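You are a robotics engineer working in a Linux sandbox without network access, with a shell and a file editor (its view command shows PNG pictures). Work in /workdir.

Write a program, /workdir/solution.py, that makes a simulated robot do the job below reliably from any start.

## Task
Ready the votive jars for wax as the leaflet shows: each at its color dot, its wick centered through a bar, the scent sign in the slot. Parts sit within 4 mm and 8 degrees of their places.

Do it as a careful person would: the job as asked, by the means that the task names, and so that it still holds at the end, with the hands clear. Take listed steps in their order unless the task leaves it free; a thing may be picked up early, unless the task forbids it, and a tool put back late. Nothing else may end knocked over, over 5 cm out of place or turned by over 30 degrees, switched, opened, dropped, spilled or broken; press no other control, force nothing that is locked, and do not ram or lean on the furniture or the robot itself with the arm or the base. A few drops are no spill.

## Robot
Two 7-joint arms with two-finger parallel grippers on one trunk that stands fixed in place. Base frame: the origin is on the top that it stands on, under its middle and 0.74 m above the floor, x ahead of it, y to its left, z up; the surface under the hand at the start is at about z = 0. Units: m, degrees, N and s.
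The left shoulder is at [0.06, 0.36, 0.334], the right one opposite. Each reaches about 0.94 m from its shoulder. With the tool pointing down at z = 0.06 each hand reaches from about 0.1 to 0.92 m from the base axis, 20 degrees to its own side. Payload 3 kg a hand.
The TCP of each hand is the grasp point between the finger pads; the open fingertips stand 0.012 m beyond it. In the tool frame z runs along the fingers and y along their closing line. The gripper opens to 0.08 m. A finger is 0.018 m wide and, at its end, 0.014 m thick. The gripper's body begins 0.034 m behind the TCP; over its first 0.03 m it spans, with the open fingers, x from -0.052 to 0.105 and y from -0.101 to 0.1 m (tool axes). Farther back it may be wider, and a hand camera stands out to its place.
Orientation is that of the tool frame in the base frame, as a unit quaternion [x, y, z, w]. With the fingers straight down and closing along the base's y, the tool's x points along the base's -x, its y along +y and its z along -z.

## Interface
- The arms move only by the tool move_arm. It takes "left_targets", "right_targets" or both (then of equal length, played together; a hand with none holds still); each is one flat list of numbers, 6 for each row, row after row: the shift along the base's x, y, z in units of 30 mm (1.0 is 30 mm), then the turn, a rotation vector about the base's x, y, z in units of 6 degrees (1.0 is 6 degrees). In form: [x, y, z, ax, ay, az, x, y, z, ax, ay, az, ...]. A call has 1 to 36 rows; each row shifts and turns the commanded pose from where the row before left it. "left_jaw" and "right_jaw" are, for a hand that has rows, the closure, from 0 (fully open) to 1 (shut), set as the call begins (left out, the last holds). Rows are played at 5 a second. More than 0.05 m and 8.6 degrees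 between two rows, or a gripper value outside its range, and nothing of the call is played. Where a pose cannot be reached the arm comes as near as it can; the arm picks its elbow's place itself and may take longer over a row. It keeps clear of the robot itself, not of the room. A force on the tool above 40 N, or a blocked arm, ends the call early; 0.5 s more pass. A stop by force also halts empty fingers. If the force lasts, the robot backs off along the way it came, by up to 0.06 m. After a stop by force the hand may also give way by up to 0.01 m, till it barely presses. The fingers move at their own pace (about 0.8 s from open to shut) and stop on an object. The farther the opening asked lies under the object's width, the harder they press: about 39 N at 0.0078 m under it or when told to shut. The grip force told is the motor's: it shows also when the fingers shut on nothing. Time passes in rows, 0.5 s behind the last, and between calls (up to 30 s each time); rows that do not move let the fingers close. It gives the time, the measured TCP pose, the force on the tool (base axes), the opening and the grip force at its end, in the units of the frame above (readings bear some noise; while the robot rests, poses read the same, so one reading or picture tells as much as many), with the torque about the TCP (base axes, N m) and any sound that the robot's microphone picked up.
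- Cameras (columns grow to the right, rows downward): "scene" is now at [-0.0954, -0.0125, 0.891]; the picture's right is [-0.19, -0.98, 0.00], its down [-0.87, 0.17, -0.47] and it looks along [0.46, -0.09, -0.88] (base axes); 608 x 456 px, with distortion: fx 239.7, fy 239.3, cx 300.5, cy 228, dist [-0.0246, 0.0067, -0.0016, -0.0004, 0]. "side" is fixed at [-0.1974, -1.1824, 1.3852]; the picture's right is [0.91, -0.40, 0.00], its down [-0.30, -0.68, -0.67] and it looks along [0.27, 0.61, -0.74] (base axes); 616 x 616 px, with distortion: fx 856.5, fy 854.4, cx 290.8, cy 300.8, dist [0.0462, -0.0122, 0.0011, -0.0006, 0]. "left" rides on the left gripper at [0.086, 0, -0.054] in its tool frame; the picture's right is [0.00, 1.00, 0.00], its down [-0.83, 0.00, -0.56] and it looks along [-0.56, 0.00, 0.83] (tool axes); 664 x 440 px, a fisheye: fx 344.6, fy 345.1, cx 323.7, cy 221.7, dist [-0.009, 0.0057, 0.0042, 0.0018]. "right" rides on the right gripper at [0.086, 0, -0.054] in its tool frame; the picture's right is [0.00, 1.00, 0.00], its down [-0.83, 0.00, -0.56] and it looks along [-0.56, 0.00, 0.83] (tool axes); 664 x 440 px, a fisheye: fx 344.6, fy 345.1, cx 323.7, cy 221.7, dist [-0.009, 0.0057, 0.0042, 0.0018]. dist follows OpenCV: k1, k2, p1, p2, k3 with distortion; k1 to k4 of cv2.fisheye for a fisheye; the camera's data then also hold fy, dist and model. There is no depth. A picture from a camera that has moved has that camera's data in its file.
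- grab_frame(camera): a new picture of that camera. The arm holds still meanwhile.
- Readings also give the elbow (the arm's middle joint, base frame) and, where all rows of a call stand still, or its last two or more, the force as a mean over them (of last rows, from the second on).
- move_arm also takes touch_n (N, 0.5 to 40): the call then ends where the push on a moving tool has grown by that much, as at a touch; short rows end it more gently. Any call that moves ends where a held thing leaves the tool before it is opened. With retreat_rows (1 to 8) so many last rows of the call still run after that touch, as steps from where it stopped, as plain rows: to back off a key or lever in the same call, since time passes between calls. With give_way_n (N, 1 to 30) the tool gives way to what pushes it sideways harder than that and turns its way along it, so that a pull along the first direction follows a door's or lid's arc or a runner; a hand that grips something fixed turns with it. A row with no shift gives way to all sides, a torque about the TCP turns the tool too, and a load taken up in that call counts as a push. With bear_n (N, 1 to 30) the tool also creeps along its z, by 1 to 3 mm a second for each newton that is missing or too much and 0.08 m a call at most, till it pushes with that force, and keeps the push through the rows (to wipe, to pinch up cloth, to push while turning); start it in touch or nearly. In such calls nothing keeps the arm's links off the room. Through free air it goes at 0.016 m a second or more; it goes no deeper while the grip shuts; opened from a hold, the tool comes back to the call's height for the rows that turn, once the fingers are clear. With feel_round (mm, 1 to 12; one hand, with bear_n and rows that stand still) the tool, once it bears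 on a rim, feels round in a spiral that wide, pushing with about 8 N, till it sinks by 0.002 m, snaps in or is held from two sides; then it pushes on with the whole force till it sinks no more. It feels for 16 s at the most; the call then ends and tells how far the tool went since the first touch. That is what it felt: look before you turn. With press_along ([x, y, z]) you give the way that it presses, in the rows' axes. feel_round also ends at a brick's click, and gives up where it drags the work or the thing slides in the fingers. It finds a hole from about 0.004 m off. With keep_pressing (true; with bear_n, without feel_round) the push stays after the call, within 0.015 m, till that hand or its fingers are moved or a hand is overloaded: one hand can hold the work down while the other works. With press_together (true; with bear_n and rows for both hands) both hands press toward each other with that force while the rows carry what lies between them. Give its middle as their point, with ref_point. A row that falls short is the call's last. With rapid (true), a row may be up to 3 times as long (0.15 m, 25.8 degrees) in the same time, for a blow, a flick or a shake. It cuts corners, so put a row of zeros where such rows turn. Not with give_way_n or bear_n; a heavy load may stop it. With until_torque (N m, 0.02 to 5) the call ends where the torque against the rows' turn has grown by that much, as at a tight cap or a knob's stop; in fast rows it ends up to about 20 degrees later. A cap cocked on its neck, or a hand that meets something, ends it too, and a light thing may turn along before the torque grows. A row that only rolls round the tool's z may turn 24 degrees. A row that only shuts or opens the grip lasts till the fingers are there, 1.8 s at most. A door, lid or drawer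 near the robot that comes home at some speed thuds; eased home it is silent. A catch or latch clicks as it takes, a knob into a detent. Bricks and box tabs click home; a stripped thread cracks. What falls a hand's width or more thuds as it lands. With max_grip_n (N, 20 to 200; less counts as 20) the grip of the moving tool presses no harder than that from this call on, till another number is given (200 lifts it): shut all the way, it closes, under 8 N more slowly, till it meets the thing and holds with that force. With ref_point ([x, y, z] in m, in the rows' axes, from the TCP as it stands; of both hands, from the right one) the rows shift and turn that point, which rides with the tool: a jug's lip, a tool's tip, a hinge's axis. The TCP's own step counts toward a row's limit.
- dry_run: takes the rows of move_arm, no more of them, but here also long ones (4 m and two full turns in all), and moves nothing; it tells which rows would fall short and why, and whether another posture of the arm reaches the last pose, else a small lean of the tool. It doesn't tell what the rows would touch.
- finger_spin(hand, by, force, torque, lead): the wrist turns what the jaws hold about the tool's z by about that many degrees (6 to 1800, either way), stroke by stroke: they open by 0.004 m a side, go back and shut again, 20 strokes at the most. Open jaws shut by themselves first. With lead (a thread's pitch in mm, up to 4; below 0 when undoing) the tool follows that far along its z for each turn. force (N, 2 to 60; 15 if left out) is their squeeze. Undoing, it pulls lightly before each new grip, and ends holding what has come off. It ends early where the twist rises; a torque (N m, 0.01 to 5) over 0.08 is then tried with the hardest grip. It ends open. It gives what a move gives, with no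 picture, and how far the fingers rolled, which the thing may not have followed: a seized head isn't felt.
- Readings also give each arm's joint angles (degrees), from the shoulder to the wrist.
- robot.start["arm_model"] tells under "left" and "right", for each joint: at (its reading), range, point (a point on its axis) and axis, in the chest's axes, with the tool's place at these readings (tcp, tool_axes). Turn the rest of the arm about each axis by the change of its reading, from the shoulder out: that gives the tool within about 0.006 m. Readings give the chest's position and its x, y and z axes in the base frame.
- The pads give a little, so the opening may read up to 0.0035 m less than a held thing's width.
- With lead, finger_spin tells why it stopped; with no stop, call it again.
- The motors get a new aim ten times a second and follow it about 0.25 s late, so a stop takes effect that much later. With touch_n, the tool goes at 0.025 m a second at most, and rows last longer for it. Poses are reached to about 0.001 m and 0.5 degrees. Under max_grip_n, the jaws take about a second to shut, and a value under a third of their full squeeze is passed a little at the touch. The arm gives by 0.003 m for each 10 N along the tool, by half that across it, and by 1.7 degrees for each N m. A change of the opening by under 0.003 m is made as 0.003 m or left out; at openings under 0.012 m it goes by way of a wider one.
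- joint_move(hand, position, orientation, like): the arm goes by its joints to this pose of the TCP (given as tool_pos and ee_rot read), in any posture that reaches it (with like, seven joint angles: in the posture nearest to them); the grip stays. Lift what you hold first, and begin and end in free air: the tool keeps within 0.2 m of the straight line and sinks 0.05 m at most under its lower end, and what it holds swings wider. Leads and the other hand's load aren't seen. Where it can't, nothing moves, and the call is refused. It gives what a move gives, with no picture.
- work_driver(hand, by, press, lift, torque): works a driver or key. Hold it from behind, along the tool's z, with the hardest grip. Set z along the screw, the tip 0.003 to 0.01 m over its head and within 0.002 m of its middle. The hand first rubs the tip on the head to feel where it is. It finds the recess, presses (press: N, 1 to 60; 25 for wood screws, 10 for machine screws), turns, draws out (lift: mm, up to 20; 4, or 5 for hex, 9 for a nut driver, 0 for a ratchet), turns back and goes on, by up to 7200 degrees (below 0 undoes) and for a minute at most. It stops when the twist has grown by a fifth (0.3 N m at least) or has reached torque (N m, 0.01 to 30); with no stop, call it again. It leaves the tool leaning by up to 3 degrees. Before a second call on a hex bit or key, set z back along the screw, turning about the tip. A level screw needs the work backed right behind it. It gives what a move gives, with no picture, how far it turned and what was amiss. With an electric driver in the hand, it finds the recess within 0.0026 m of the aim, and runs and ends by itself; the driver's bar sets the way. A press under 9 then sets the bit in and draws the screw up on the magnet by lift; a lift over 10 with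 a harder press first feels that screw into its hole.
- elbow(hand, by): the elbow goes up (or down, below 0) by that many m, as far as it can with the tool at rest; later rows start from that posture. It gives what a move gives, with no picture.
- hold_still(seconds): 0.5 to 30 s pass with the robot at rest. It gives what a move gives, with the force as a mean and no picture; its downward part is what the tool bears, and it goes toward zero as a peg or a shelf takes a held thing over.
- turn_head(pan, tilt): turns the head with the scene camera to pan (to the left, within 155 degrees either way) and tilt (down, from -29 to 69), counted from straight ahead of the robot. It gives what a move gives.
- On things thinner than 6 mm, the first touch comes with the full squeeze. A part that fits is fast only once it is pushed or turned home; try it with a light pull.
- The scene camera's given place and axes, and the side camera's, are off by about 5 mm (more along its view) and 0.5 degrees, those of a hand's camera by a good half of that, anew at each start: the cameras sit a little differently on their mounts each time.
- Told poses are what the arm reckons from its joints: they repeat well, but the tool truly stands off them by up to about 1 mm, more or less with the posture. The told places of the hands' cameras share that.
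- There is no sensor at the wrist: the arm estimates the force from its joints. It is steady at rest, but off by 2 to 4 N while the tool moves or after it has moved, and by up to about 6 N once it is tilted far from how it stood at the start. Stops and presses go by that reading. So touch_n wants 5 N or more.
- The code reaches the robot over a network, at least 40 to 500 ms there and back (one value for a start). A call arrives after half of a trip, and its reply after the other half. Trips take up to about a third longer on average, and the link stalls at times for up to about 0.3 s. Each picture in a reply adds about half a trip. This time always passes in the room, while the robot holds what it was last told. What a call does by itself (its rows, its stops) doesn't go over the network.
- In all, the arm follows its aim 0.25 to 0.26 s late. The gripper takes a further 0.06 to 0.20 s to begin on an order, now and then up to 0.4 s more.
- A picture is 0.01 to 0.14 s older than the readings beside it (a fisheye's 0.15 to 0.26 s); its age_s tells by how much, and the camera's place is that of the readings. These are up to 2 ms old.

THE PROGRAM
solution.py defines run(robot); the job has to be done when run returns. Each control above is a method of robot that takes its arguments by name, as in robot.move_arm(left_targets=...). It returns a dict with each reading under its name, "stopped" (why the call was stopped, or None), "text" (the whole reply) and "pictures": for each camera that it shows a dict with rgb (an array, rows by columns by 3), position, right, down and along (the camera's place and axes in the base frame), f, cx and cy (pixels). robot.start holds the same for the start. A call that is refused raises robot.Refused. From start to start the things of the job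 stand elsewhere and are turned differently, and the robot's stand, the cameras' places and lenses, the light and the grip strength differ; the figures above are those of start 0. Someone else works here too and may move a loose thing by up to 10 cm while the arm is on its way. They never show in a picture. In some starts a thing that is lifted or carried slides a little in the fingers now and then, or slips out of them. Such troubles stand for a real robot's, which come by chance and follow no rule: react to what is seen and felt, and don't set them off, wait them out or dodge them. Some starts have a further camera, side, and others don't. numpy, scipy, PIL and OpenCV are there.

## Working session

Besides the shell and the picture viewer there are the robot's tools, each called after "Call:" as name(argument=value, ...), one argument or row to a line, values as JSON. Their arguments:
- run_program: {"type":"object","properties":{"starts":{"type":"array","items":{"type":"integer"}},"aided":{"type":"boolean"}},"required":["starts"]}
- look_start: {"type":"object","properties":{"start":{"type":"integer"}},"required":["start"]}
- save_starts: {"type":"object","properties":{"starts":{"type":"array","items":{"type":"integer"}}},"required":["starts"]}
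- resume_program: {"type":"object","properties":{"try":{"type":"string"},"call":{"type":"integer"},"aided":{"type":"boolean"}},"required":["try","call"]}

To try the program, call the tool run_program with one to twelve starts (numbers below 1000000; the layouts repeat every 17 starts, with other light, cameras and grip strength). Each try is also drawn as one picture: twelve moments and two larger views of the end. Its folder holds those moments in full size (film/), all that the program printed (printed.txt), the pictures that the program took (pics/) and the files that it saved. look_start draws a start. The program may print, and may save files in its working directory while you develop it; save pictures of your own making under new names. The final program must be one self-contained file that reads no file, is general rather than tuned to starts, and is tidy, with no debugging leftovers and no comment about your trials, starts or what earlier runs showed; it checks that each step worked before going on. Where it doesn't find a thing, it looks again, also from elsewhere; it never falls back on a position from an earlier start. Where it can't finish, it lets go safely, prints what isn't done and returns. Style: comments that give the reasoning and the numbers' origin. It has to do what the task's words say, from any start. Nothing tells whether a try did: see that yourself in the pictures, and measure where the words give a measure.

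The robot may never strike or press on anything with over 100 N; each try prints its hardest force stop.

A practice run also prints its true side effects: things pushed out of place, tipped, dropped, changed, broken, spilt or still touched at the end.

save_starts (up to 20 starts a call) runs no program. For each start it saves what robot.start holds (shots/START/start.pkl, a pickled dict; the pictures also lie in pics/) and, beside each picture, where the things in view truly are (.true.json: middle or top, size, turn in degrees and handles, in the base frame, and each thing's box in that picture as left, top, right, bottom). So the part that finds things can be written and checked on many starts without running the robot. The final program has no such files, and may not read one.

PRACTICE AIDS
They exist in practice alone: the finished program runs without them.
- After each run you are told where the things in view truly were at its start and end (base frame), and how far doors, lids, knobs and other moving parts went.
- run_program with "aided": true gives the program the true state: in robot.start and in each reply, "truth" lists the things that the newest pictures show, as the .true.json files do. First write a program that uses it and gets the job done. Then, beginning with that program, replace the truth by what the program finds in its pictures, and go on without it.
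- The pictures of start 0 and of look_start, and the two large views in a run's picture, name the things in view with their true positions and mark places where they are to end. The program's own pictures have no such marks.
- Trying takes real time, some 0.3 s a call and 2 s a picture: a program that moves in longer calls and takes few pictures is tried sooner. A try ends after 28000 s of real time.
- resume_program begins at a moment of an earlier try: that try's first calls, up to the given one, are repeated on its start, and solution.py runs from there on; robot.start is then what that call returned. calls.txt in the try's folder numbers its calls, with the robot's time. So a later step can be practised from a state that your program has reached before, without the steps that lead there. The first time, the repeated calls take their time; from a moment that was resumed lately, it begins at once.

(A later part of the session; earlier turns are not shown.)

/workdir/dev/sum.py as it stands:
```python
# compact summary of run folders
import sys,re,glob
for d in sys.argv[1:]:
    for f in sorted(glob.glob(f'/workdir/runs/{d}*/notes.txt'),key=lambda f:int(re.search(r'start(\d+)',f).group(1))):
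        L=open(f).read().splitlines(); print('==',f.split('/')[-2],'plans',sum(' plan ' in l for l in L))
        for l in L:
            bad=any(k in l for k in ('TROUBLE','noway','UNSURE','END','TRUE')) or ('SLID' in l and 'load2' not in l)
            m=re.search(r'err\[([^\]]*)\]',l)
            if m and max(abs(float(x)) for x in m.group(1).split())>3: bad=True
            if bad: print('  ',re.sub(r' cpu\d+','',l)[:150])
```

```bash
cd /workdir; python3 dev/sum.py 028; grep -n "sign" runs/028_start48/notes.txt | cut -c1-220 | tail -40
```

```text
== 028_start48 plans 11
   [252 p53 416s] TRUE slide wick bar [-0.3 -0.4 -4.6] tilt 0 at [ 0.299 -0.118 0.115]
   [252 p53 416s] load bar err[-1.4 -0.3 0.7] y-0.0 t0/0 s1.00c0.89n49 SLID [ 0.5 -0.1 5.2 0.1 0.2 0. ] 0.0172
   [279 p59 454s] TRUE slide wick bar [-0.6 -0.7 1.8] tilt 0 at [ 0.3 -0.019 0.12 ]
   [300 p63 484s] TROUBLE the sign slipped out of the fingers
   [365 p75 576s] END []
== 028_start50 plans 12
   [123 p25 219s] noway the right arm would fall short of the blue jar
   [359 p73 638s] END []
== 028_start52 plans 13
   [406 p86 584s] END []
== 028_start55 plans 10
   [283 p58 412s] TRUE slide wick bar [ 1.3 -0.3 -2.3] tilt 4 at [0.35 0.079 0.118]
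   [365 p68 517s] END []
== 028_start56 plans 21
   [73 p15 118s] refit green jar err[-70.2 39.4 1.6] t0/0 s0.18c-0.10n120 GONE
   [90 p19 144s] refit green jar err[-70.2 39.4 1.6] t0/0 s0.19c0.00n474 GONE
   [112 p23 199s] load green jar err[ 1.1 -0.1 11. ] t179/0 s0.10c0.91n30 [ 0. -0.1 0.1 -0. -0. -0. ] 0.0525
   [116 p24 208s] load green jar err[ 0.9 11.5 -0. ] t90/89 s0.17c0.78n30 [-0.1 -0.1 0.1 0. -0. 0. ] 0.0525
   [123 p25 216s] refit green jar err[-3. 9.3 0. ] t90/90 s0.24c0.58n50 GONE
   [168 p34 278s] noway the right arm would fall short of the blue jar
   [202 p40 333s] refit green jar err[-0.3 4.5 0.2] t90/90 s0.30c1.00n110 s0.57c1.00n108 
   [206 p41 338s] refit green jar err[-0.3 3.2 1. ] t90/90 s0.62c1.00n86 
   [211 p42 345s] load green jar err[0. 3.5 0.8] t90/90 s0.65c1.00n92 [-0.1 0.3 0.1 0. -0. 0. ] 0.0534
   [257 p50 433s] noway the right hand has no free way
   [257 p50 433s] noway the right hand has no free way
   [353 p69 582s] load wick err[-0.2 0.6 9.9] t3/0 s0.95c0.80n42 [-1.2 -0.2 0.2 0.1 3.2 0. ] 0.0023
   [357 p70 588s] load wick err[-0.5 -0. 10.3] t0/3 s0.88c0.51n42 [ 0. -0. 0.1 0. 0.1 0. ] 0.0023
   [365 p71 603s] refit wick err[ 14.6 -12.5 0.1] t0/26 s0.28c-0.00n36 GONE
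   [381 p75 621s] refit wick err[ 14.6 -12.5 0.1] t0/26 s0.23c-0.11n107 GONE
   [422 p83 710s] load wick err[ 1.5 -0.1 0.8] t2/0 s1.00c0.04n41 SLID [-3.5 0.1 0.1 0.1 2. -0.1] 0.0023
   [515 p102 853s] refit sign err[-2.1 16.6 -0.2] y-0.4 t0/0 s0.81c0.92n26 s0.96c0.87n27 
   [535 p106 879s] load sign err[ 0.8 0.2 -1. ] y-0.4 t1/1 s1.00c1.00n38 SLID [-1.5 0.1 -0.2 0. -1.5 -0.1] 0.0041
   [540 p107 888s] TRUE slide scent sign [-0.1 0.4 -2.5] tilt 2 at [ 0.418 -0.023 0.061]
   [566 p111 925s] END []
== 028_start57 plans 20
   [150 p32 252s] load wick err[ 0.7 -1.5 -1.6] t0/0 s1.00c0.85n39 SLID [-0.5 -0.5 2.7 0.1 -0.1 0. ] 0.0032
   [273 p57 459s] load bar err[ 0.6 -1.1 3.4] y0.2 t0/0 s1.00c0.99n46 [-0.5 -0.2 -0.3 -0.2 -0. 0.2] 0.017
   [277 p58 466s] TRUE slide wick bar [ 0.3 -1.8 -0.5] tilt 0 at [0.346 0.079 0.118]
   [277 p58 466s] load bar err[0.9 0.7 3.7] y-0.2 t0/0 s0.98c0.97n46 [-0.1 -0.1 0.2 -0.1 0.1 0.1] 0.017
   [301 p63 499s] load bar err[0.5 0.2 3.2] y-0.1 t1/1 s0.98c0.99n52 [-0.2 0. -0.5 0. 1. -0. ] 0.017
   [321 p67 529s] load bar err[-0. 0.7 3.1] y-0.3 t0/0 s0.96c0.98n50 [-0.1 -0.3 0. -0.1 0.2 0.3] 0.017
   [325 p68 532s] load bar err[0.3 0.2 3.2] y0.2 t0/0 s0.90c0.99n50 [-0. -0. 0. 0. 0.1 0. ] 0.017
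   [344 p72 560s] load bar err[ 0.9 -0.1 3.6] y0.3 t0/0 s0.92c0.98n52 [ 0.1 -0.2 -0.1 -0.1 0.4 0.6] 0.0169
   [417 p88 666s] load bar err[ 0.3 -0.1 3.2] y-0.3 t0/1 s1.00c0.96n46 [ 0.1 0. -0.1 -0. 0.2 -0. ] 0.017
   [460 p97 750s] load green jar err[-0.1 0.1 3.2] t0/0 s0.89c0.73n97 [-0.4 -0.2 -0.4 0.1 -0.1 0. ] 0.0536
   [531 p112 859s] load sign err[ 0. -0.5 3.4] y0.0 t0/0 s0.97c0.97n39 [-0.3 -0.2 -0.3 0. -0.1 -0. ] 0.0042
   [558 p117 899s] END []
4:[68 p14 87s cpu14] found sign block err[-0.8 -1.6 -0.1] y0.3 t0/0 s0.88c0.63n282
5:[68 p14 87s cpu14] found sign err[-0.8 -1.4 -0.1] y0.2 t0/0 s0.99c0.82n208
63:[170 p35 279s cpu58] refit sign err[-1.7 0. -0.7] y0.4 t0/0 s0.92c0.90n52 
135:[287 p60 468s cpu69] plan sign 2.72 left [ 0.5053 -0.2176 0.0713 -78.6334 0.0633 0.1827] -> [ 0.3564 -0.0201 0.01 ]
136:[292 p61 473s cpu69] refit sign err[-0.2 -2.5 0.2] y0.7 t0/0 s0.93c0.92n68 
137:[295 p62 478s cpu69] refit sign err[-0.2 -1.9 0.2] y0.5 t0/0 s0.95c0.91n60 
139:[300 p63 484s cpu69] TROUBLE the sign slipped out of the fingers
140:[319 p67 512s cpu70] refit sign err[-0.7 -0.4 -0.5] y0.5 t0/0 s0.34c0.15n164 s0.98c0.99n174 
141:[319 p67 512s cpu70] plan sign 3.6 right [ 0.5078 -0.2277 0.0713 101.5843 15.2555 -0.2897] -> [ 0.3564 -0.0201 0.01 ]
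142:[326 p68 524s cpu70] refit sign err[-1.3 0.1 0.3] y0.6 t0/0 s1.00c1.00n52 
143:[329 p69 528s cpu71] refit sign err[-1.1 0.3 0.3] y-0.2 t0/0 s0.98c1.00n46 
145:[334 p70 535s cpu71] load sign err[-1. 0.1 0.6] y-0.6 t0/0 s0.88c0.95n34 [-0.2 -0.4 -0.3 -0.1 -0.2 0.3] 0.004
146:[339 p71 541s cpu71] load sign err[-0.8 -0.6 0.5] y0.4 t0/1 s1.00c0.73n34 [-0. 0.1 0. 0. -0. -0.2] 0.004
159:[353 p72 563s cpu71] refit sign err[-0.6 -0.6 0. ] y0.1 t0/0 s1.00c0.99n52 
169:[365 p75 576s cpu73] refit sign err[-0.4 -0.2 0.4] y0.1 t0/0 s0.99c0.94n138 
```

View /workdir/runs/028_start56/film.png

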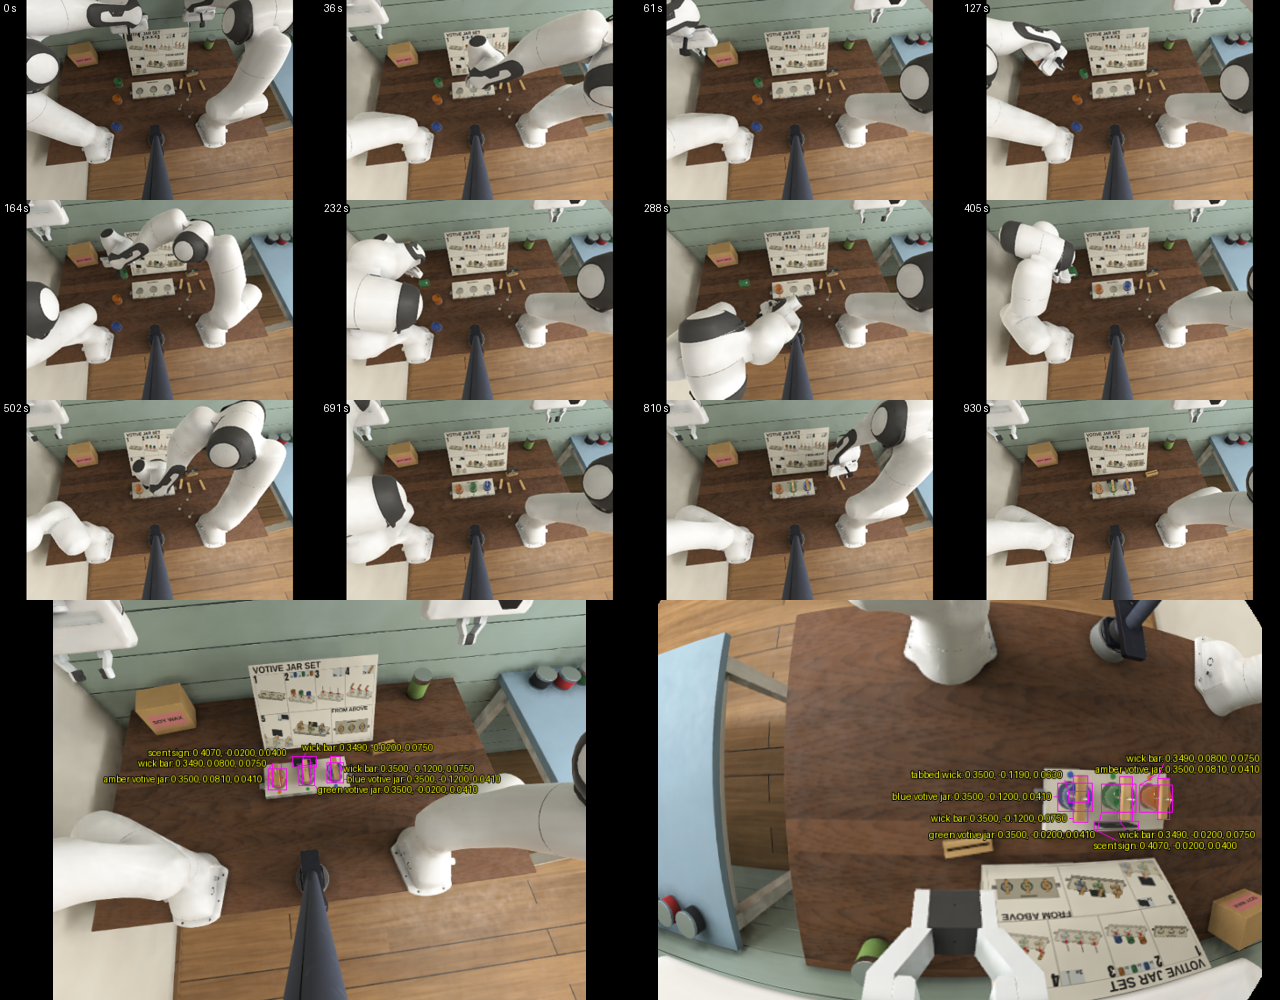

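```bash
cd /workdir; grep -v " down \| tray \| held " runs/028_start56/notes.txt | cut -c1-200 | sed -n 12,110p
```

```text
[68 p14 82s cpu44] later sign [ 0.4509 -0.324 0.0382] 3.45
[68 p14 82s cpu45] plan green jar 0.07 left [ 0.4288 0.2244 0.0516 -15.0215 15.0121 -0.0131] -> [ 0.3504 -0.0201 0.01 ]
[73 p15 118s cpu45] refit green jar err[-70.2 39.4 1.6] t0/0 s0.18c-0.10n120 GONE
[90 p19 144s cpu46] refit amber jar err[ 1.5 0.3 -0.4] t0/0 s0.87c0.83n348 
[90 p19 144s cpu46] refit green jar err[-70.2 39.4 1.6] t0/0 s0.19c0.00n474 GONE
[90 p19 144s cpu55] found green jar err[ 1.3 -0.7 0. ] t1/0 s0.84c0.85n415
[96 p20 166s cpu55] refit green jar err[1.1 0.2 0.3] t1/0 s0.91c0.73n122 
[98 p20 173s cpu55] mouth green jar err[1.1 0.2 0.3] t179/0 False
[98 p20 173s cpu55] later green jar [0.5001 0.1852 0.0313] inf
[98 p20 173s cpu60] plan green jar 8.01 left [ 0.4999 0.185 0.0503 83.5209 74.4305 1.3955] -> [0.44 0.3693 0.027 ]
[105 p21 189s cpu61] refit green jar err[ 1.1 0. -0.1] t179/0 s0.86c0.67n50 
[105 p21 189s cpu61] refit amber jar err[0.1 0.8 0.1] t0/0 s0.91c1.00n22 
[108 p22 193s cpu61] refit green jar err[ 1.5 0.1 -0.1] t179/0 s1.00c0.90n28 
[112 p23 199s cpu61] held? s0.10c0.91n30 0.74 s0.32c0.87n25 1.06
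[112 p23 199s cpu61] load green jar err[ 1.1 -0.1 11. ] t179/0 s0.10c0.91n30 [ 0. -0.1 0.1 -0. -0. -0. ] 0.0525
[116 p24 208s cpu61] held? s0.17c0.78n30 0.68 s0.33c0.80n30 1.02
[116 p24 208s cpu61] load green jar err[ 0.9 11.5 -0. ] t90/89 s0.17c0.78n30 [-0.1 -0.1 0.1 0. -0. 0. ] 0.0525
[123 p25 216s cpu61] refit green jar err[-3. 9.3 0. ] t90/90 s0.24c0.58n50 GONE
[140 p29 237s cpu62] refit amber jar err[ 1.8 -0.2 0. ] t0/0 s0.87c0.75n418 
[140 p29 237s cpu62] refit green jar err[ 1.1 -0.3 -0.3] t90/90 s0.35c0.57n261 s0.88c0.99n260 
[140 p29 237s cpu62] later green jar [0.4441 0.3287 0.0267] 5.45
[140 p29 237s cpu63] plan amber jar 0.28 left [ 0.2968 0.2328 0.05 -29.9301 30.0776 -0.1409] -> [0.3504 0.0799 0.01 ]
[145 p30 243s cpu63] refit amber jar err[ 2.1 -0. 0.4] t0/0 s0.93c1.00n108 
[145 p30 243s cpu63] refit green jar err[ 2.3 -0.1 0. ] t90/90 s1.00c1.00n26 
[148 p31 247s cpu63] refit amber jar err[ 2.2 -0.2 0.4] t0/0 s0.91c0.72n89 
[152 p32 253s cpu64] load amber jar err[ 1.1 -0.8 0.8] t0/0 s0.91c0.73n89 [ 0.1 -0. 0.4 0.1 -0.1 0.1] 0.0534
[156 p33 257s cpu64] load amber jar err[ 1.7 -0.2 1. ] t0/0 s0.97c0.21n89 [-0.1 0. 0. -0. -0. -0. ] 0.0534
[163 p34 268s cpu64] refit amber jar err[ 1.2 -0.9 0.3] t0/0 s0.94c0.31n108 
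[163 p34 268s cpu65] plan blue jar 1.54 right [ 0.1066 0.237 0.0514 -30.0238 44.8995 0.0334] -> [ 0.3504 -0.1201 0.01 ]
[168 p34 278s cpu65] noway the right arm would fall short of the blue jar
[168 p34 278s cpu65] plan blue jar 1.6 left [ 0.1066 0.237 0.0514 -74.9063 59.9121 -0.1084] -> [ 0.3504 -0.1201 0.01 ]
[175 p35 289s cpu65] refit blue jar err[ 1.7 -0.7 0.3] t0/0 s0.88c0.78n108 
[179 p36 294s cpu65] refit blue jar err[ 1.5 -0.6 0.6] t0/0 s1.00c0.52n85 
[183 p37 300s cpu65] load blue jar err[ 1.1 -1.1 0.4] t0/0 s1.00c0.56n79 [-1. 0. 0.3 0. 0. 0. ] 0.0536
[187 p38 307s cpu66] load blue jar err[1.1 0.1 0.5] t0/0 s1.00c0.00n79 [-0.3 0. 0.2 0. -0. 0. ] 0.0536
[195 p39 318s cpu66] refit blue jar err[1.2 0.5 0.1] t0/0 s0.96c0.42n97 
[195 p39 318s cpu68] plan green jar 3.39 right [ 0.4455 0.3099 0.027 81.9726 -28.9981 -17.212 ] -> [0.52 0.2583 0. ]
[202 p40 333s cpu68] refit green jar err[-0.3 4.5 0.2] t90/90 s0.30c1.00n110 s0.57c1.00n108 
[206 p41 338s cpu68] refit green jar err[-0.3 3.2 1. ] t90/90 s0.62c1.00n86 
[211 p42 345s cpu68] load green jar err[0. 3.5 0.8] t90/90 s0.65c1.00n92 [-0.1 0.3 0.1 0. -0. 0. ] 0.0534
[215 p43 353s cpu69] load green jar err[ 0.8 0. -0.7] t0/178 s0.66c1.00n92 [ 0.6 0. -0.2 0. 0. 0. ] 0.0534
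[223 p44 363s cpu69] refit green jar err[ 1.5 0.9 -0.2] t0/180 s0.59c1.00n111 
[227 p45 371s cpu70] refit green jar err[ 1.5 1. -1. ] t0/180 s0.68c1.00n122 
[229 p45 378s cpu70] mouth green jar err[ 1.5 1. -1. ] t180/180 False
[229 p45 378s cpu76] plan green jar 8.11 left [ 0.5225 0.26  0.049 104.9425 59.9706 0.0664] -> [0.46 0.2893 0.027 ]
[236 p46 396s cpu76] refit green jar (no truth) s0.95c0.97n37 
[239 p47 400s cpu76] refit green jar (no truth) s0.93c0.96n27 
[243 p48 407s cpu76] held? s0.93c0.96n27 2.11 s0.96c0.96n27 2.24
[243 p48 407s cpu76] load green jar err[ 1.2 0.4 -0.3] t180/180 s0.93c0.96n27 [-0.9 -0. -0.5 0. 0.1 0. ] 0.0536
[247 p49 416s cpu77] load green jar err[ 1.5 -0.5 0.4] t90/90 s0.81c1.00n27 [-0.5 -0.1 -0.3 -0. 0. -0. ] 0.0536
[255 p50 426s cpu77] refit green jar err[ 1.5 -2.8 -0. ] t90/90 s0.84c0.98n37 
[255 p50 426s cpu79] plan green jar 3.24 right [ 0.4578 0.2392 0.027 82.2874 -28.877 -17.1918] -> [0.46 0.2983 0. ]
[257 p50 433s cpu80] noway the right hand has no free way
[257 p50 433s cpu80] plan green jar 3.37 right [ 0.4578 0.2392 0.027 82.2874 -28.877 -17.1918] -> [0.56 0.2583 0. ]
[257 p50 433s cpu81] noway the right hand has no free way
[257 p50 433s cpu81] plan green jar 3.41 right [ 0.4578 0.2392 0.027 86.8189 -14.4754 -15.504 ] -> [0.46 0.2983 0. ]
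[262 p51 442s cpu81] refit green jar err[0.4 1.1 0.4] t90/90 s0.47c0.65n122 s0.93c0.64n122 
[266 p52 447s cpu81] refit green jar err[0.5 0.8 0.5] t90/90 s0.77c0.81n95 
[270 p53 453s cpu82] held? s0.80c0.81n96 1.81 s0.83c0.81n96 1.97
[270 p53 453s cpu82] load green jar err[0.8 1.4 1.4] t92/91 s0.83c0.81n96 [ 0.7 0.2 -0. -0.1 -1.8 -0.2] 0.0539
[274 p54 460s cpu82] load green jar err[1.2 0.6 1.4] t0/1 s0.90c0.91n96 [ 0.2 0. 0. -0. 0.5 -0.2] 0.0539
[282 p55 470s cpu82] refit green jar err[1.6 0.3 0.5] t0/0 s0.35c0.69n122 s0.93c0.74n122 
[286 p56 476s cpu83] refit green jar err[-0.1 0.4 0.1] t0/0 s0.94c0.68n122 
[288 p56 483s cpu83] mouth green jar err[-0.1 0.4 0.1] t0/0 True
[288 p56 483s cpu83] plan green jar 0.26 right [ 0.4609 0.2994 0.0501 -150.0033 14.9773 0.0128] -> [ 0.3504 -0.0201 0.01 ]
[293 p57 486s cpu83] refit green jar err[0.4 0.6 0.5] t0/0 s0.98c0.70n118 
[297 p58 491s cpu83] refit green jar err[0.2 0.5 0.5] t0/0 s0.97c0.65n106 
[301 p59 497s cpu83] load green jar err[0.2 0.8 0.7] t0/0 s0.98c0.65n106 [-1.8 0.2 -0.3 0.1 -0. 0. ] 0.0539
[305 p60 504s cpu84] load green jar err[0.5 0.8 0.5] t1/0 s0.90c0.70n106 [-0. 0. 0. 0. 0.2 0. ] 0.0539
[312 p61 514s cpu84] refit green jar err[0.3 0.7 0.1] t0/0 s0.90c0.74n106 
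[312 p61 514s cpu89] plan wick 0.59 left [ 0.2488 -0.2534 0.0806 -105.0024 0.1241 0.222 ] -> [ 0.3504 -0.1201 0.018 ]
[319 p62 531s cpu89] refit wick err[ 1.1 -0.4 -0.6] t0/0 s0.89c0.71n56 
[319 p62 531s cpu89] refit sign err[ 0.6 0.2 -0. ] y1.0 t0/0 s1.00c0.96n40 
[319 p62 531s cpu89] refit bar err[0.7 0.4 0.5] y0.3 t0/0 s0.94c0.89n70 
[319 p62 531s cpu89] refit bar err[1.3 0.6 0.3] y-0.6 t0/0 s0.91c0.52n70 
[319 p62 531s cpu89] refit bar err[1.1 0. 0.6] y0.0 t0/0 s0.99c0.98n68 
[319 p62 531s cpu89] refit wick err[ 1. 0.1 -0.2] t0/0 s0.91c0.93n56 
[319 p62 531s cpu89] refit wick err[ 0.3 -0.1 -0.6] t0/0 s0.84c0.66n56 
[323 p63 536s cpu89] refit wick err[ 1. -1.1 -1.4] t0/0 s0.89c0.38n56 
[328 p64 543s cpu90] load wick err[ 1.2 -0.5 -1.3] t1/0 s0.95c0.52n44 [-0.6 0. -0.6 0. -0.7 -0. ] 0.0032
[332 p65 548s cpu90] load wick err[ 1.5 -0.1 -0.9] t0/1 s0.98c0.62n44 [-0. -0. -0.1 0. 0. 0. ] 0.0032
[340 p66 564s cpu90] refit wick err[ 2. 0.4 -0.3] t0/0 s1.00c0.17n37 
[340 p66 564s cpu90] refit blue jar err[ 1.4 -0.3 -0.2] t0/0 s0.97c0.52n102 
[340 p66 564s cpu93] plan wick 0.25 left [ 0.1871 -0.1849 0.0808 -30.0001 15.1129 -0.0046] -> [0.3504 0.0799 0.018 ]
[345 p67 571s cpu93] refit wick err[ 1.3 -0. -0.3] t0/0 s0.89c1.00n47 
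[345 p67 571s cpu94] refit bar err[ 0.5 -0.1 0.5] y0.3 t0/0 s0.96c0.70n53 
[345 p67 571s cpu94] refit wick err[ 1. -0.4 -0.8] t0/0 s0.88c0.90n56 
[349 p68 577s cpu94] refit wick err[ 1.8 -0. -0.6] t0/0 s0.86c0.93n56 
[353 p69 582s cpu94] held? s0.62c0.74n40 1.44 s0.95c0.80n42 2.12
[353 p69 582s cpu94] load wick err[-0.2 0.6 9.9] t3/0 s0.95c0.80n42 [-1.2 -0.2 0.2 0.1 3.2 0. ] 0.0023
[357 p70 588s cpu94] load wick err[-0.5 -0. 10.3] t0/3 s0.88c0.51n42 [ 0. -0. 0.1 0. 0.1 0. ] 0.0023
[365 p71 603s cpu94] refit wick err[ 14.6 -12.5 0.1] t0/26 s0.28c-0.00n36 GONE
[365 p71 603s cpu94] refit amber jar err[ 0.9 -0.8 -0.1] t0/0 s0.89c0.19n100 
[381 p75 621s cpu95] refit amber jar err[ 0.8 -0.4 -0.3] t0/0 s0.87c0.24n413 
[381 p75 621s cpu95] refit wick err[ 1.6 -0.4 -0.6] t0/0 s0.86c0.74n81 
[381 p75 621s cpu96] refit green jar err[ 1. -0.1 -0.4] t0/0 s0.83c0.68n377 
[381 p75 621s cpu96] refit wick err[ 14.6 -12.5 0.1] t0/26 s0.23c-0.11n107 GONE
[381 p75 621s cpu113] found wick err[ 1.3 -1.2 -1. ] t27/26 s0.87c0.75n159
[381 p75 621s cpu119] plan wick 0.6 right [ 0.3241 0.1002 0.0942 44.3197 11.6885 27.2321] -> [0.3504 0.0799 0.018 ]
```

```bash
cd /workdir; grep -v " down \| tray \| held " runs/028_start57/notes.txt | cut -c1-200 | grep -v "refit.*s\(1.00\|0.9\)" | sed -n 1,130p
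```

```text
[68 p14 89s cpu8] found amber jar err[0.3 0.1 2.7] t0/0 s0.90c0.71n457
[68 p14 89s cpu10] found green jar err[-1.2 -1. 2.5] t0/0 s0.86c0.88n381
[68 p14 89s cpu11] found blue jar err[-0.1 -1.3 2.4] t0/0 s0.81c0.97n418
[68 p14 89s cpu14] found sign block err[0.2 0.2 2.1] y-0.1 t0/0 s0.84c0.67n415
[68 p14 89s cpu14] found sign err[0.1 0.4 2. ] y-0.3 t0/0 s0.96c0.78n267
[68 p14 89s cpu39] found bar err[-0. -0. 1.8] y0.3 t0/0 s0.88c0.65n395
[68 p14 89s cpu39] found bar err[ 0.2 -0.1 2.1] y-0.1 t0/0 s0.77c0.72n339
[68 p14 89s cpu39] found bar err[ 0.6 -0.2 2. ] y0.2 t0/0 s0.92c0.71n258
[68 p14 89s cpu45] found wick err[ 0.1 -0.7 1.4] t0/0 s0.99c0.78n277
[68 p14 89s cpu45] found wick err[ 0.1 -0.6 1.1] t0/0 s0.97c0.78n205
[68 p14 89s cpu45] found wick err[-0.4 -0.1 1.3] t0/0 s0.96c0.73n192
[68 p14 89s cpu58] plan green jar 0.19 left [ 0.5318 0.391 0.0525 74.9644 15.1058 0.1417] -> [0.3491 0.0792 0.01 ]
[73 p15 129s cpu59] refit green jar err[-0.9 -0.9 0.5] t0/0 s0.87c0.83n116 
[81 p17 140s cpu59] load green jar err[-0.4 -0.7 0.4] t0/0 s0.96c0.80n95 [-0.6 -0.5 -0. 0.2 -0.2 0.1] 0.0537
[85 p18 149s cpu60] load green jar err[-0.4 -0.7 1. ] t0/0 s0.92c0.56n95 [ 0.1 0. -0.2 0. -0.2 0. ] 0.0537
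[92 p19 160s cpu61] plan blue jar 0.28 left [ 0.3633 0.4005 0.0513 15.1041 30.0639 -0.1838] -> [ 0.3491 -0.0208 0.01 ]
[104 p22 176s cpu62] load blue jar err[ 0.4 -0.4 0.4] t0/0 s0.95c0.69n87 [ 0.2 -0.5 0.1 0.1 -0.2 0.1] 0.0536
[108 p23 186s cpu63] load blue jar err[ 0.3 -0.2 0.7] t1/1 s1.00c0.44n87 [-0. 0. 0. -0. 0.1 -0. ] 0.0536
[115 p24 197s cpu63] plan amber jar 0.3 left [ 0.3634 0.2995 0.0507 -15.0102 29.9496 -0.0141] -> [0.3491 0.1792 0.01 ]
[127 p27 214s cpu63] load amber jar err[ 0.5 -0.7 0.6] t0/0 s0.98c0.71n87 [ 0.4 -0.4 0.3 0.1 -0.2 0. ] 0.0529
[131 p28 219s cpu64] load amber jar err[-0.2 -0.7 0.1] t0/0 s0.99c0.25n87 [-0. 0. 0. 0. 0.1 0. ] 0.0528
[138 p29 230s cpu69] plan wick 0.2 left [ 0.2561 -0.0927 0.0824 -59.9875 15.0689 0.0173] -> [0.3491 0.0792 0.018 ]
[143 p30 241s cpu69] refit wick err[ 0. -1. 1.2] t0/0 s0.89c1.00n47 
[143 p30 241s cpu69] refit wick err[ 0.3 -1. 0.9] t0/0 s0.89c0.88n57 
[146 p31 246s cpu70] refit wick err[ 0.1 -1. 1.3] t0/0 s0.89c0.87n56 
[150 p32 252s cpu70] held? s0.95c0.85n40 2.06 s1.00c0.85n39 2.21
[150 p32 252s cpu70] load wick err[ 0.7 -1.5 -1.6] t0/0 s1.00c0.85n39 SLID [-0.5 -0.5 2.7 0.1 -0.1 0. ] 0.0032
[154 p33 258s cpu70] load wick err[ 0.5 -1.8 -1.3] t0/0 s0.97c0.46n39 [ 0.1 0.1 -0. 0.1 0. 0. ] 0.0032
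[162 p34 274s cpu74] plan wick 0.23 left [ 0.1793 -0.1759 0.0819 -30.0317 14.9397 0.0709] -> [0.3491 0.1792 0.018 ]
[174 p37 293s cpu74] held? s0.90c0.90n42 2.1 s1.00c0.89n38 2.22
[174 p37 293s cpu74] load wick err[ 0.2 -1.1 0.1] t0/0 s0.90c0.90n42 [ 0.4 -0.5 0.7 0.1 -0. 0. ] 0.0029
[178 p38 300s cpu75] load wick err[ 0.1 -0.2 -0.8] t0/0 s0.86c0.52n42 [ 0.2 -0. 0.3 0. -0.2 0. ] 0.0029
[186 p39 317s cpu76] plan wick 0.24 left [ 0.3096 -0.2787 0.0822 -14.9661 14.9628 -0.0647] -> [ 0.3491 -0.0208 0.018 ]
[194 p41 330s cpu77] refit wick err[-0.6 -0.1 1. ] t0/0 s0.86c0.89n56 
[198 p42 336s cpu77] load wick err[-0.4 -0.6 0.8] t0/0 s1.00c0.75n41 [ 0.2 -0.6 0. 0.1 0.3 0. ] 0.0032
[202 p43 342s cpu77] load wick err[-0.8 -0.3 1.3] t0/0 s0.98c0.49n42 [ 0.1 -0. 0.1 0.1 0. 0. ] 0.0032
[209 p44 357s cpu79] plan bar 1.48 left [ 0.3045 -0.1179 0.0184 179.4244 29.964 0.1513] -> [0.3491 0.1792 0.068 ]
[214 p45 366s cpu79] refit bar err[-0.7 -1.1 1.6] y0.1 t0/0 s0.77c1.00n64 
[223 p47 378s cpu79] load bar err[-0.7 -2.1 1.2] y-0.0 t1/0 s1.00c0.98n46 [ 0.4 -0.5 0.4 -0.1 0.3 0.2] 0.0174
[227 p48 387s cpu80] load bar err[ 0.2 -0.6 0.9] y0.0 t0/1 s0.98c0.97n46 [ 0.1 -0. -0. -0. 0.1 -0. ] 0.0174
[234 p49 401s cpu81] plan bar 1.6 left [ 0.3553 -0.1751 0.0201 -33.9143 0.0282 -0.0136] -> [ 0.3491 -0.0208 0.068 ]
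[239 p50 407s cpu81] refit bar err[-1.4 0.1 1.2] y-0.2 t0/0 s0.89c0.91n27 
[246 p52 417s cpu81] load bar err[-0.7 -0.6 0.2] y0.1 t0/0 s1.00c0.80n49 [ 0.9 -0.5 0.4 0.1 -0. -0.2] 0.0177
[250 p53 423s cpu82] load bar err[-0.8 -0.7 1.1] y-0.2 t0/0 s1.00c0.83n49 [ 0.1 -0. -0. 0. -0.1 0. ] 0.0177
[257 p54 436s cpu82] plan bar 1.77 right [ 0.4117 -0.2981 0.0185 -101.1388 29.892 -0.0273] -> [0.3491 0.0792 0.068 ]
[273 p57 459s cpu83] load bar err[ 0.6 -1.1 3.4] y0.2 t0/0 s1.00c0.99n46 [-0.5 -0.2 -0.3 -0.2 -0. 0.2] 0.017
[277 p58 466s cpu83] TRUE slide wick bar [ 0.3 -1.8 -0.5] tilt 0 at [0.346 0.079 0.118]
[277 p58 466s cpu83] load bar err[0.9 0.7 3.7] y-0.2 t0/0 s0.98c0.97n46 [-0.1 -0.1 0.2 -0.1 0.1 0.1] 0.017
[285 p59 481s cpu84] plan bar 1.08 right [ 0.3892 0.081 0.0885 0.4231 15.0066 -0.0078] -> [0.3491 0.0792 0.068 ]
[297 p62 496s cpu84] held? s0.87c0.98n52 1.95 s0.94c0.98n52 2.18
[297 p62 496s cpu84] load bar err[-0.1 0.7 2. ] y-0.2 t1/0 s0.94c0.98n52 [-0. -0.3 0. 0.1 -0.9 -0.2] 0.017
[301 p63 499s cpu85] held? s0.90c0.99n52 2.01 s0.98c0.99n52 2.27
[301 p63 499s cpu85] load bar err[0.5 0.2 3.2] y-0.1 t1/1 s0.98c0.99n52 [-0.2 0. -0.5 0. 1. -0. ] 0.017
[309 p64 513s cpu85] plan bar 1.09 right [ 0.3885 0.0812 0.0887 0.0984 14.9971 -0.0054] -> [0.3491 0.0792 0.068 ]
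[321 p67 529s cpu86] load bar err[-0. 0.7 3.1] y-0.3 t0/0 s0.96c0.98n50 [-0.1 -0.3 0. -0.1 0.2 0.3] 0.017
[325 p68 532s cpu86] load bar err[0.3 0.2 3.2] y0.2 t0/0 s0.90c0.99n50 [-0. -0. 0. 0. 0.1 0. ] 0.017
[332 p69 545s cpu87] plan bar 1.09 right [ 0.3882 0.0806 0.0888 0.0957 14.9911 -0.0057] -> [0.3491 0.0792 0.068 ]
[344 p72 560s cpu87] load bar err[ 0.9 -0.1 3.6] y0.3 t0/0 s0.92c0.98n52 [ 0.1 -0.2 -0.1 -0.1 0.4 0.6] 0.0169
[348 p73 564s cpu88] held? s0.90c0.97n52 2.07 s0.98c0.97n52 2.23
[348 p73 564s cpu88] load bar err[0.8 0.7 2.3] y-0.3 t1/0 s0.98c0.97n52 [ 0.3 -0.1 0.5 -0. -1.2 0.1] 0.0169
[355 p74 577s cpu88] plan bar 1.1 right [ 0.3882 0.081 0.0888 -0.2573 14.9957 -0.008 ] -> [0.3491 0.0792 0.068 ]
[367 p77 592s cpu89] load bar err[0.2 0.8 2.8] y-0.2 t0/0 s0.98c0.98n52 [-0.2 -0.2 -0.3 -0.2 0.1 0.6] 0.017
[371 p78 596s cpu89] load bar err[ 0.4 -0.4 2.9] y0.2 t0/0 s0.90c0.99n52 [-0.1 -0. -0.1 -0. 0.2 0. ] 0.017
[378 p79 608s cpu90] plan bar 1.09 right [ 0.3884 0.0814 0.0886 -0.0348 14.997 -0.0062] -> [0.3491 0.0792 0.068 ]
[390 p82 624s cpu90] held? s0.88c0.99n52 1.97 s0.94c0.99n52 2.18
[390 p82 624s cpu90] load bar err[ 0.6 -0. 2.1] y0.4 t1/0 s0.94c0.99n52 [ 0. -0.2 0.1 -0.2 -1.1 0.5] 0.0169
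[394 p83 627s cpu90] load bar err[-0.1 0.6 1.7] y-0.1 t0/1 s0.92c0.99n52 [ 0. -0. -0. -0. 0. -0.] 0.0169
[401 p84 640s cpu96] plan bar 1.71 right [ 0.378 0.0807 0.0886 0.5956 14.9952 -0.01 ] -> [0.16 0.12 0. ]
[406 p85 649s cpu96] refit bar err[0.8 0.3 3. ] y-0.4 t0/0 s0.89c1.00n55 
[413 p87 660s cpu97] load bar err[-0.3 -0.2 2.9] y0.1 t0/0 s0.98c0.92n46 [ 0.1 -0.3 -0.2 0.1 0.2 -0.2] 0.017
[417 p88 666s cpu97] load bar err[ 0.3 -0.1 3.2] y-0.3 t0/1 s1.00c0.96n46 [ 0.1 0. -0.1 -0. 0.2 -0. ] 0.017
[425 p89 677s cpu118] plan wick 0.4 right [ 0.3492 0.0797 0.0989 59.9931 15.0224 -0.0124] -> [ 0.42 -0.32 0. ]
[433 p91 708s cpu119] refit wick err[-0. 0.6 0.1] t0/0 s0.81c0.75n37 
[437 p92 716s cpu119] load wick err[0.2 0.7 0.7] t0/0 s1.00c0.49n40 [-0.3 -0.2 -0.6 0. -0.3 0. ] 0.0031
[441 p93 723s cpu119] load wick err[1. 0.1 0.5] t0/1 s0.98c0.91n42 [-0. -0. -0.2 0.1 -0. 0. ] 0.0031
[448 p94 733s cpu120] plan green jar 0.08 right [ 0.3499 0.0803 0.0627 60.007 15.0153 -0.0228] -> [0.3491 0.0792 0.01 ]
[460 p97 750s cpu120] load green jar err[-0.1 0.1 3.2] t0/0 s0.89c0.73n97 [-0.4 -0.2 -0.4 0.1 -0.1 0. ] 0.0536
[464 p98 754s cpu121] load green jar err[ 0.1 -0.1 2.7] t0/0 s0.91c0.74n97 [-0. 0. 0. -0. 0. -0.] 0.0536
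[471 p99 764s cpu123] plan wick 0.2 right [ 0.4188 -0.3205 0.0809 0.0014 14.9745 -0.0054] -> [0.3491 0.0792 0.018 ]
[479 p101 777s cpu123] refit wick err[1.3 0.2 0.2] t0/0 s0.84c0.91n57 
[483 p102 783s cpu123] load wick err[ 1.4 -0.5 0.8] t0/0 s0.86c0.89n42 [-0. -0.4 -0.2 -0. -0.2 -0. ] 0.003
[487 p103 790s cpu124] load wick err[0.7 0.1 1. ] t0/0 s0.91c0.50n43 [ 0.2 0.1 0.1 0. -0.1 0. ] 0.003
[495 p104 806s cpu124] plan bar 1.04 right [ 0.186 0.1476 0.02 45.2069 15.0026 -0.0027] -> [0.3491 0.0792 0.068 ]
[507 p107 822s cpu125] load bar err[ 0.2 -0.5 2.8] y-0.2 t0/0 s1.00c0.99n52 [-0.5 -0.2 -0.2 -0.2 0.2 0.5] 0.017
[511 p108 828s cpu126] load bar err[ 0.1 -0.1 2.7] y-0.0 t0/0 s0.92c0.99n52 [ 0. -0. 0.1 -0. -0.2 -0. ] 0.017
[518 p109 841s cpu126] refit bar err[0.3 0.7 2.5] y0.2 t0/0 s0.89c1.00n53 
[518 p109 841s cpu126] plan sign 2.06 right [ 0.4592 -0.1009 0.0736 96.7016 15.1521 -0.4183] -> [0.4074 0.0792 0.01 ]
[531 p112 859s cpu127] load sign err[ 0. -0.5 3.4] y0.0 t0/0 s0.97c0.97n39 [-0.3 -0.2 -0.3 0. -0.1 -0. ] 0.0042
[536 p113 866s cpu127] load sign err[0.1 0.3 2.8] y-0.0 t0/0 s1.00c0.94n39 [-0.6 0. 0.3 -0. -0. 0.1] 0.0042
[536 p113 866s cpu127] lean 10 1.0 0.011003569414077638
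[540 p113 874s cpu127] shortfall 1.9
[558 p117 899s cpu128] refit amber jar err[-0.2 1. 1.9] t0/0 s0.77c0.16n155 
[558 p117 899s cpu129] refit green jar err[0.3 0.6 2.1] t0/0 s0.83c0.48n221 
[558 p117 899s cpu129] refit blue jar err[-0.5 -1. 1.3] t0/0 s0.76c0.41n217 
[558 p117 899s cpu129] refit wick err[ 0.1 -0.3 1.3] t0/0 s0.82c0.76n39 
[558 p117 899s cpu129] refit wick err[-0.4 -1. 0.7] t0/0 s0.85c0.48n60 
[558 p117 899s cpu129] END []
```

```bash
cd /workdir; grep -n " down \|mouth" runs/028_start56/notes.txt | grep -B1 mouth | cut -c1-200; sed -n 88,102p runs/028_start56/calls.txt | cut -c1-400; ls runs/028_start56
```

```text
19:[97 p20 172s cpu55] down [ 0.2 -0.6 2.2] None [0.4, 0.0, 0.0]
20:[98 p20 173s cpu55] mouth green jar err[1.1 0.2 0.3] t179/0 False
--
76:[228 p45 377s cpu70] down [-0.4 -0.8 10.6] stopped in row 23 (r [-1.3, -0.7, 0.4]
77:[229 p45 378s cpu70] mouth green jar err[ 1.5 1. -1. ] t180/180 False
--
106:[287 p56 482s cpu83] down [-1.3 -0.8 0.9] None [-1.0, -0.5, 1.9]
107:[288 p56 483s cpu83] mouth green jar err[-0.1 0.4 0.1] t0/0 True
88 143.2 s move_arm
89 144.4 s hold_still
90 144.6 s grab_frame
91 154.0 s dry_run
92 159.1 s move_arm
93 159.3 s dry_run
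94 164.2 s move_arm
95 165.5 s hold_still
96 165.8 s grab_frame
97 171.8 s move_arm
98 173.3 s move_arm
99 179.0 s dry_run
100 183.9 s move_arm
101 184.1 s dry_run
102 187.4 s move_arm
calls.txt
film
film.png
log.pkl
notes.txt
pics
printed.txt
solution.py
```

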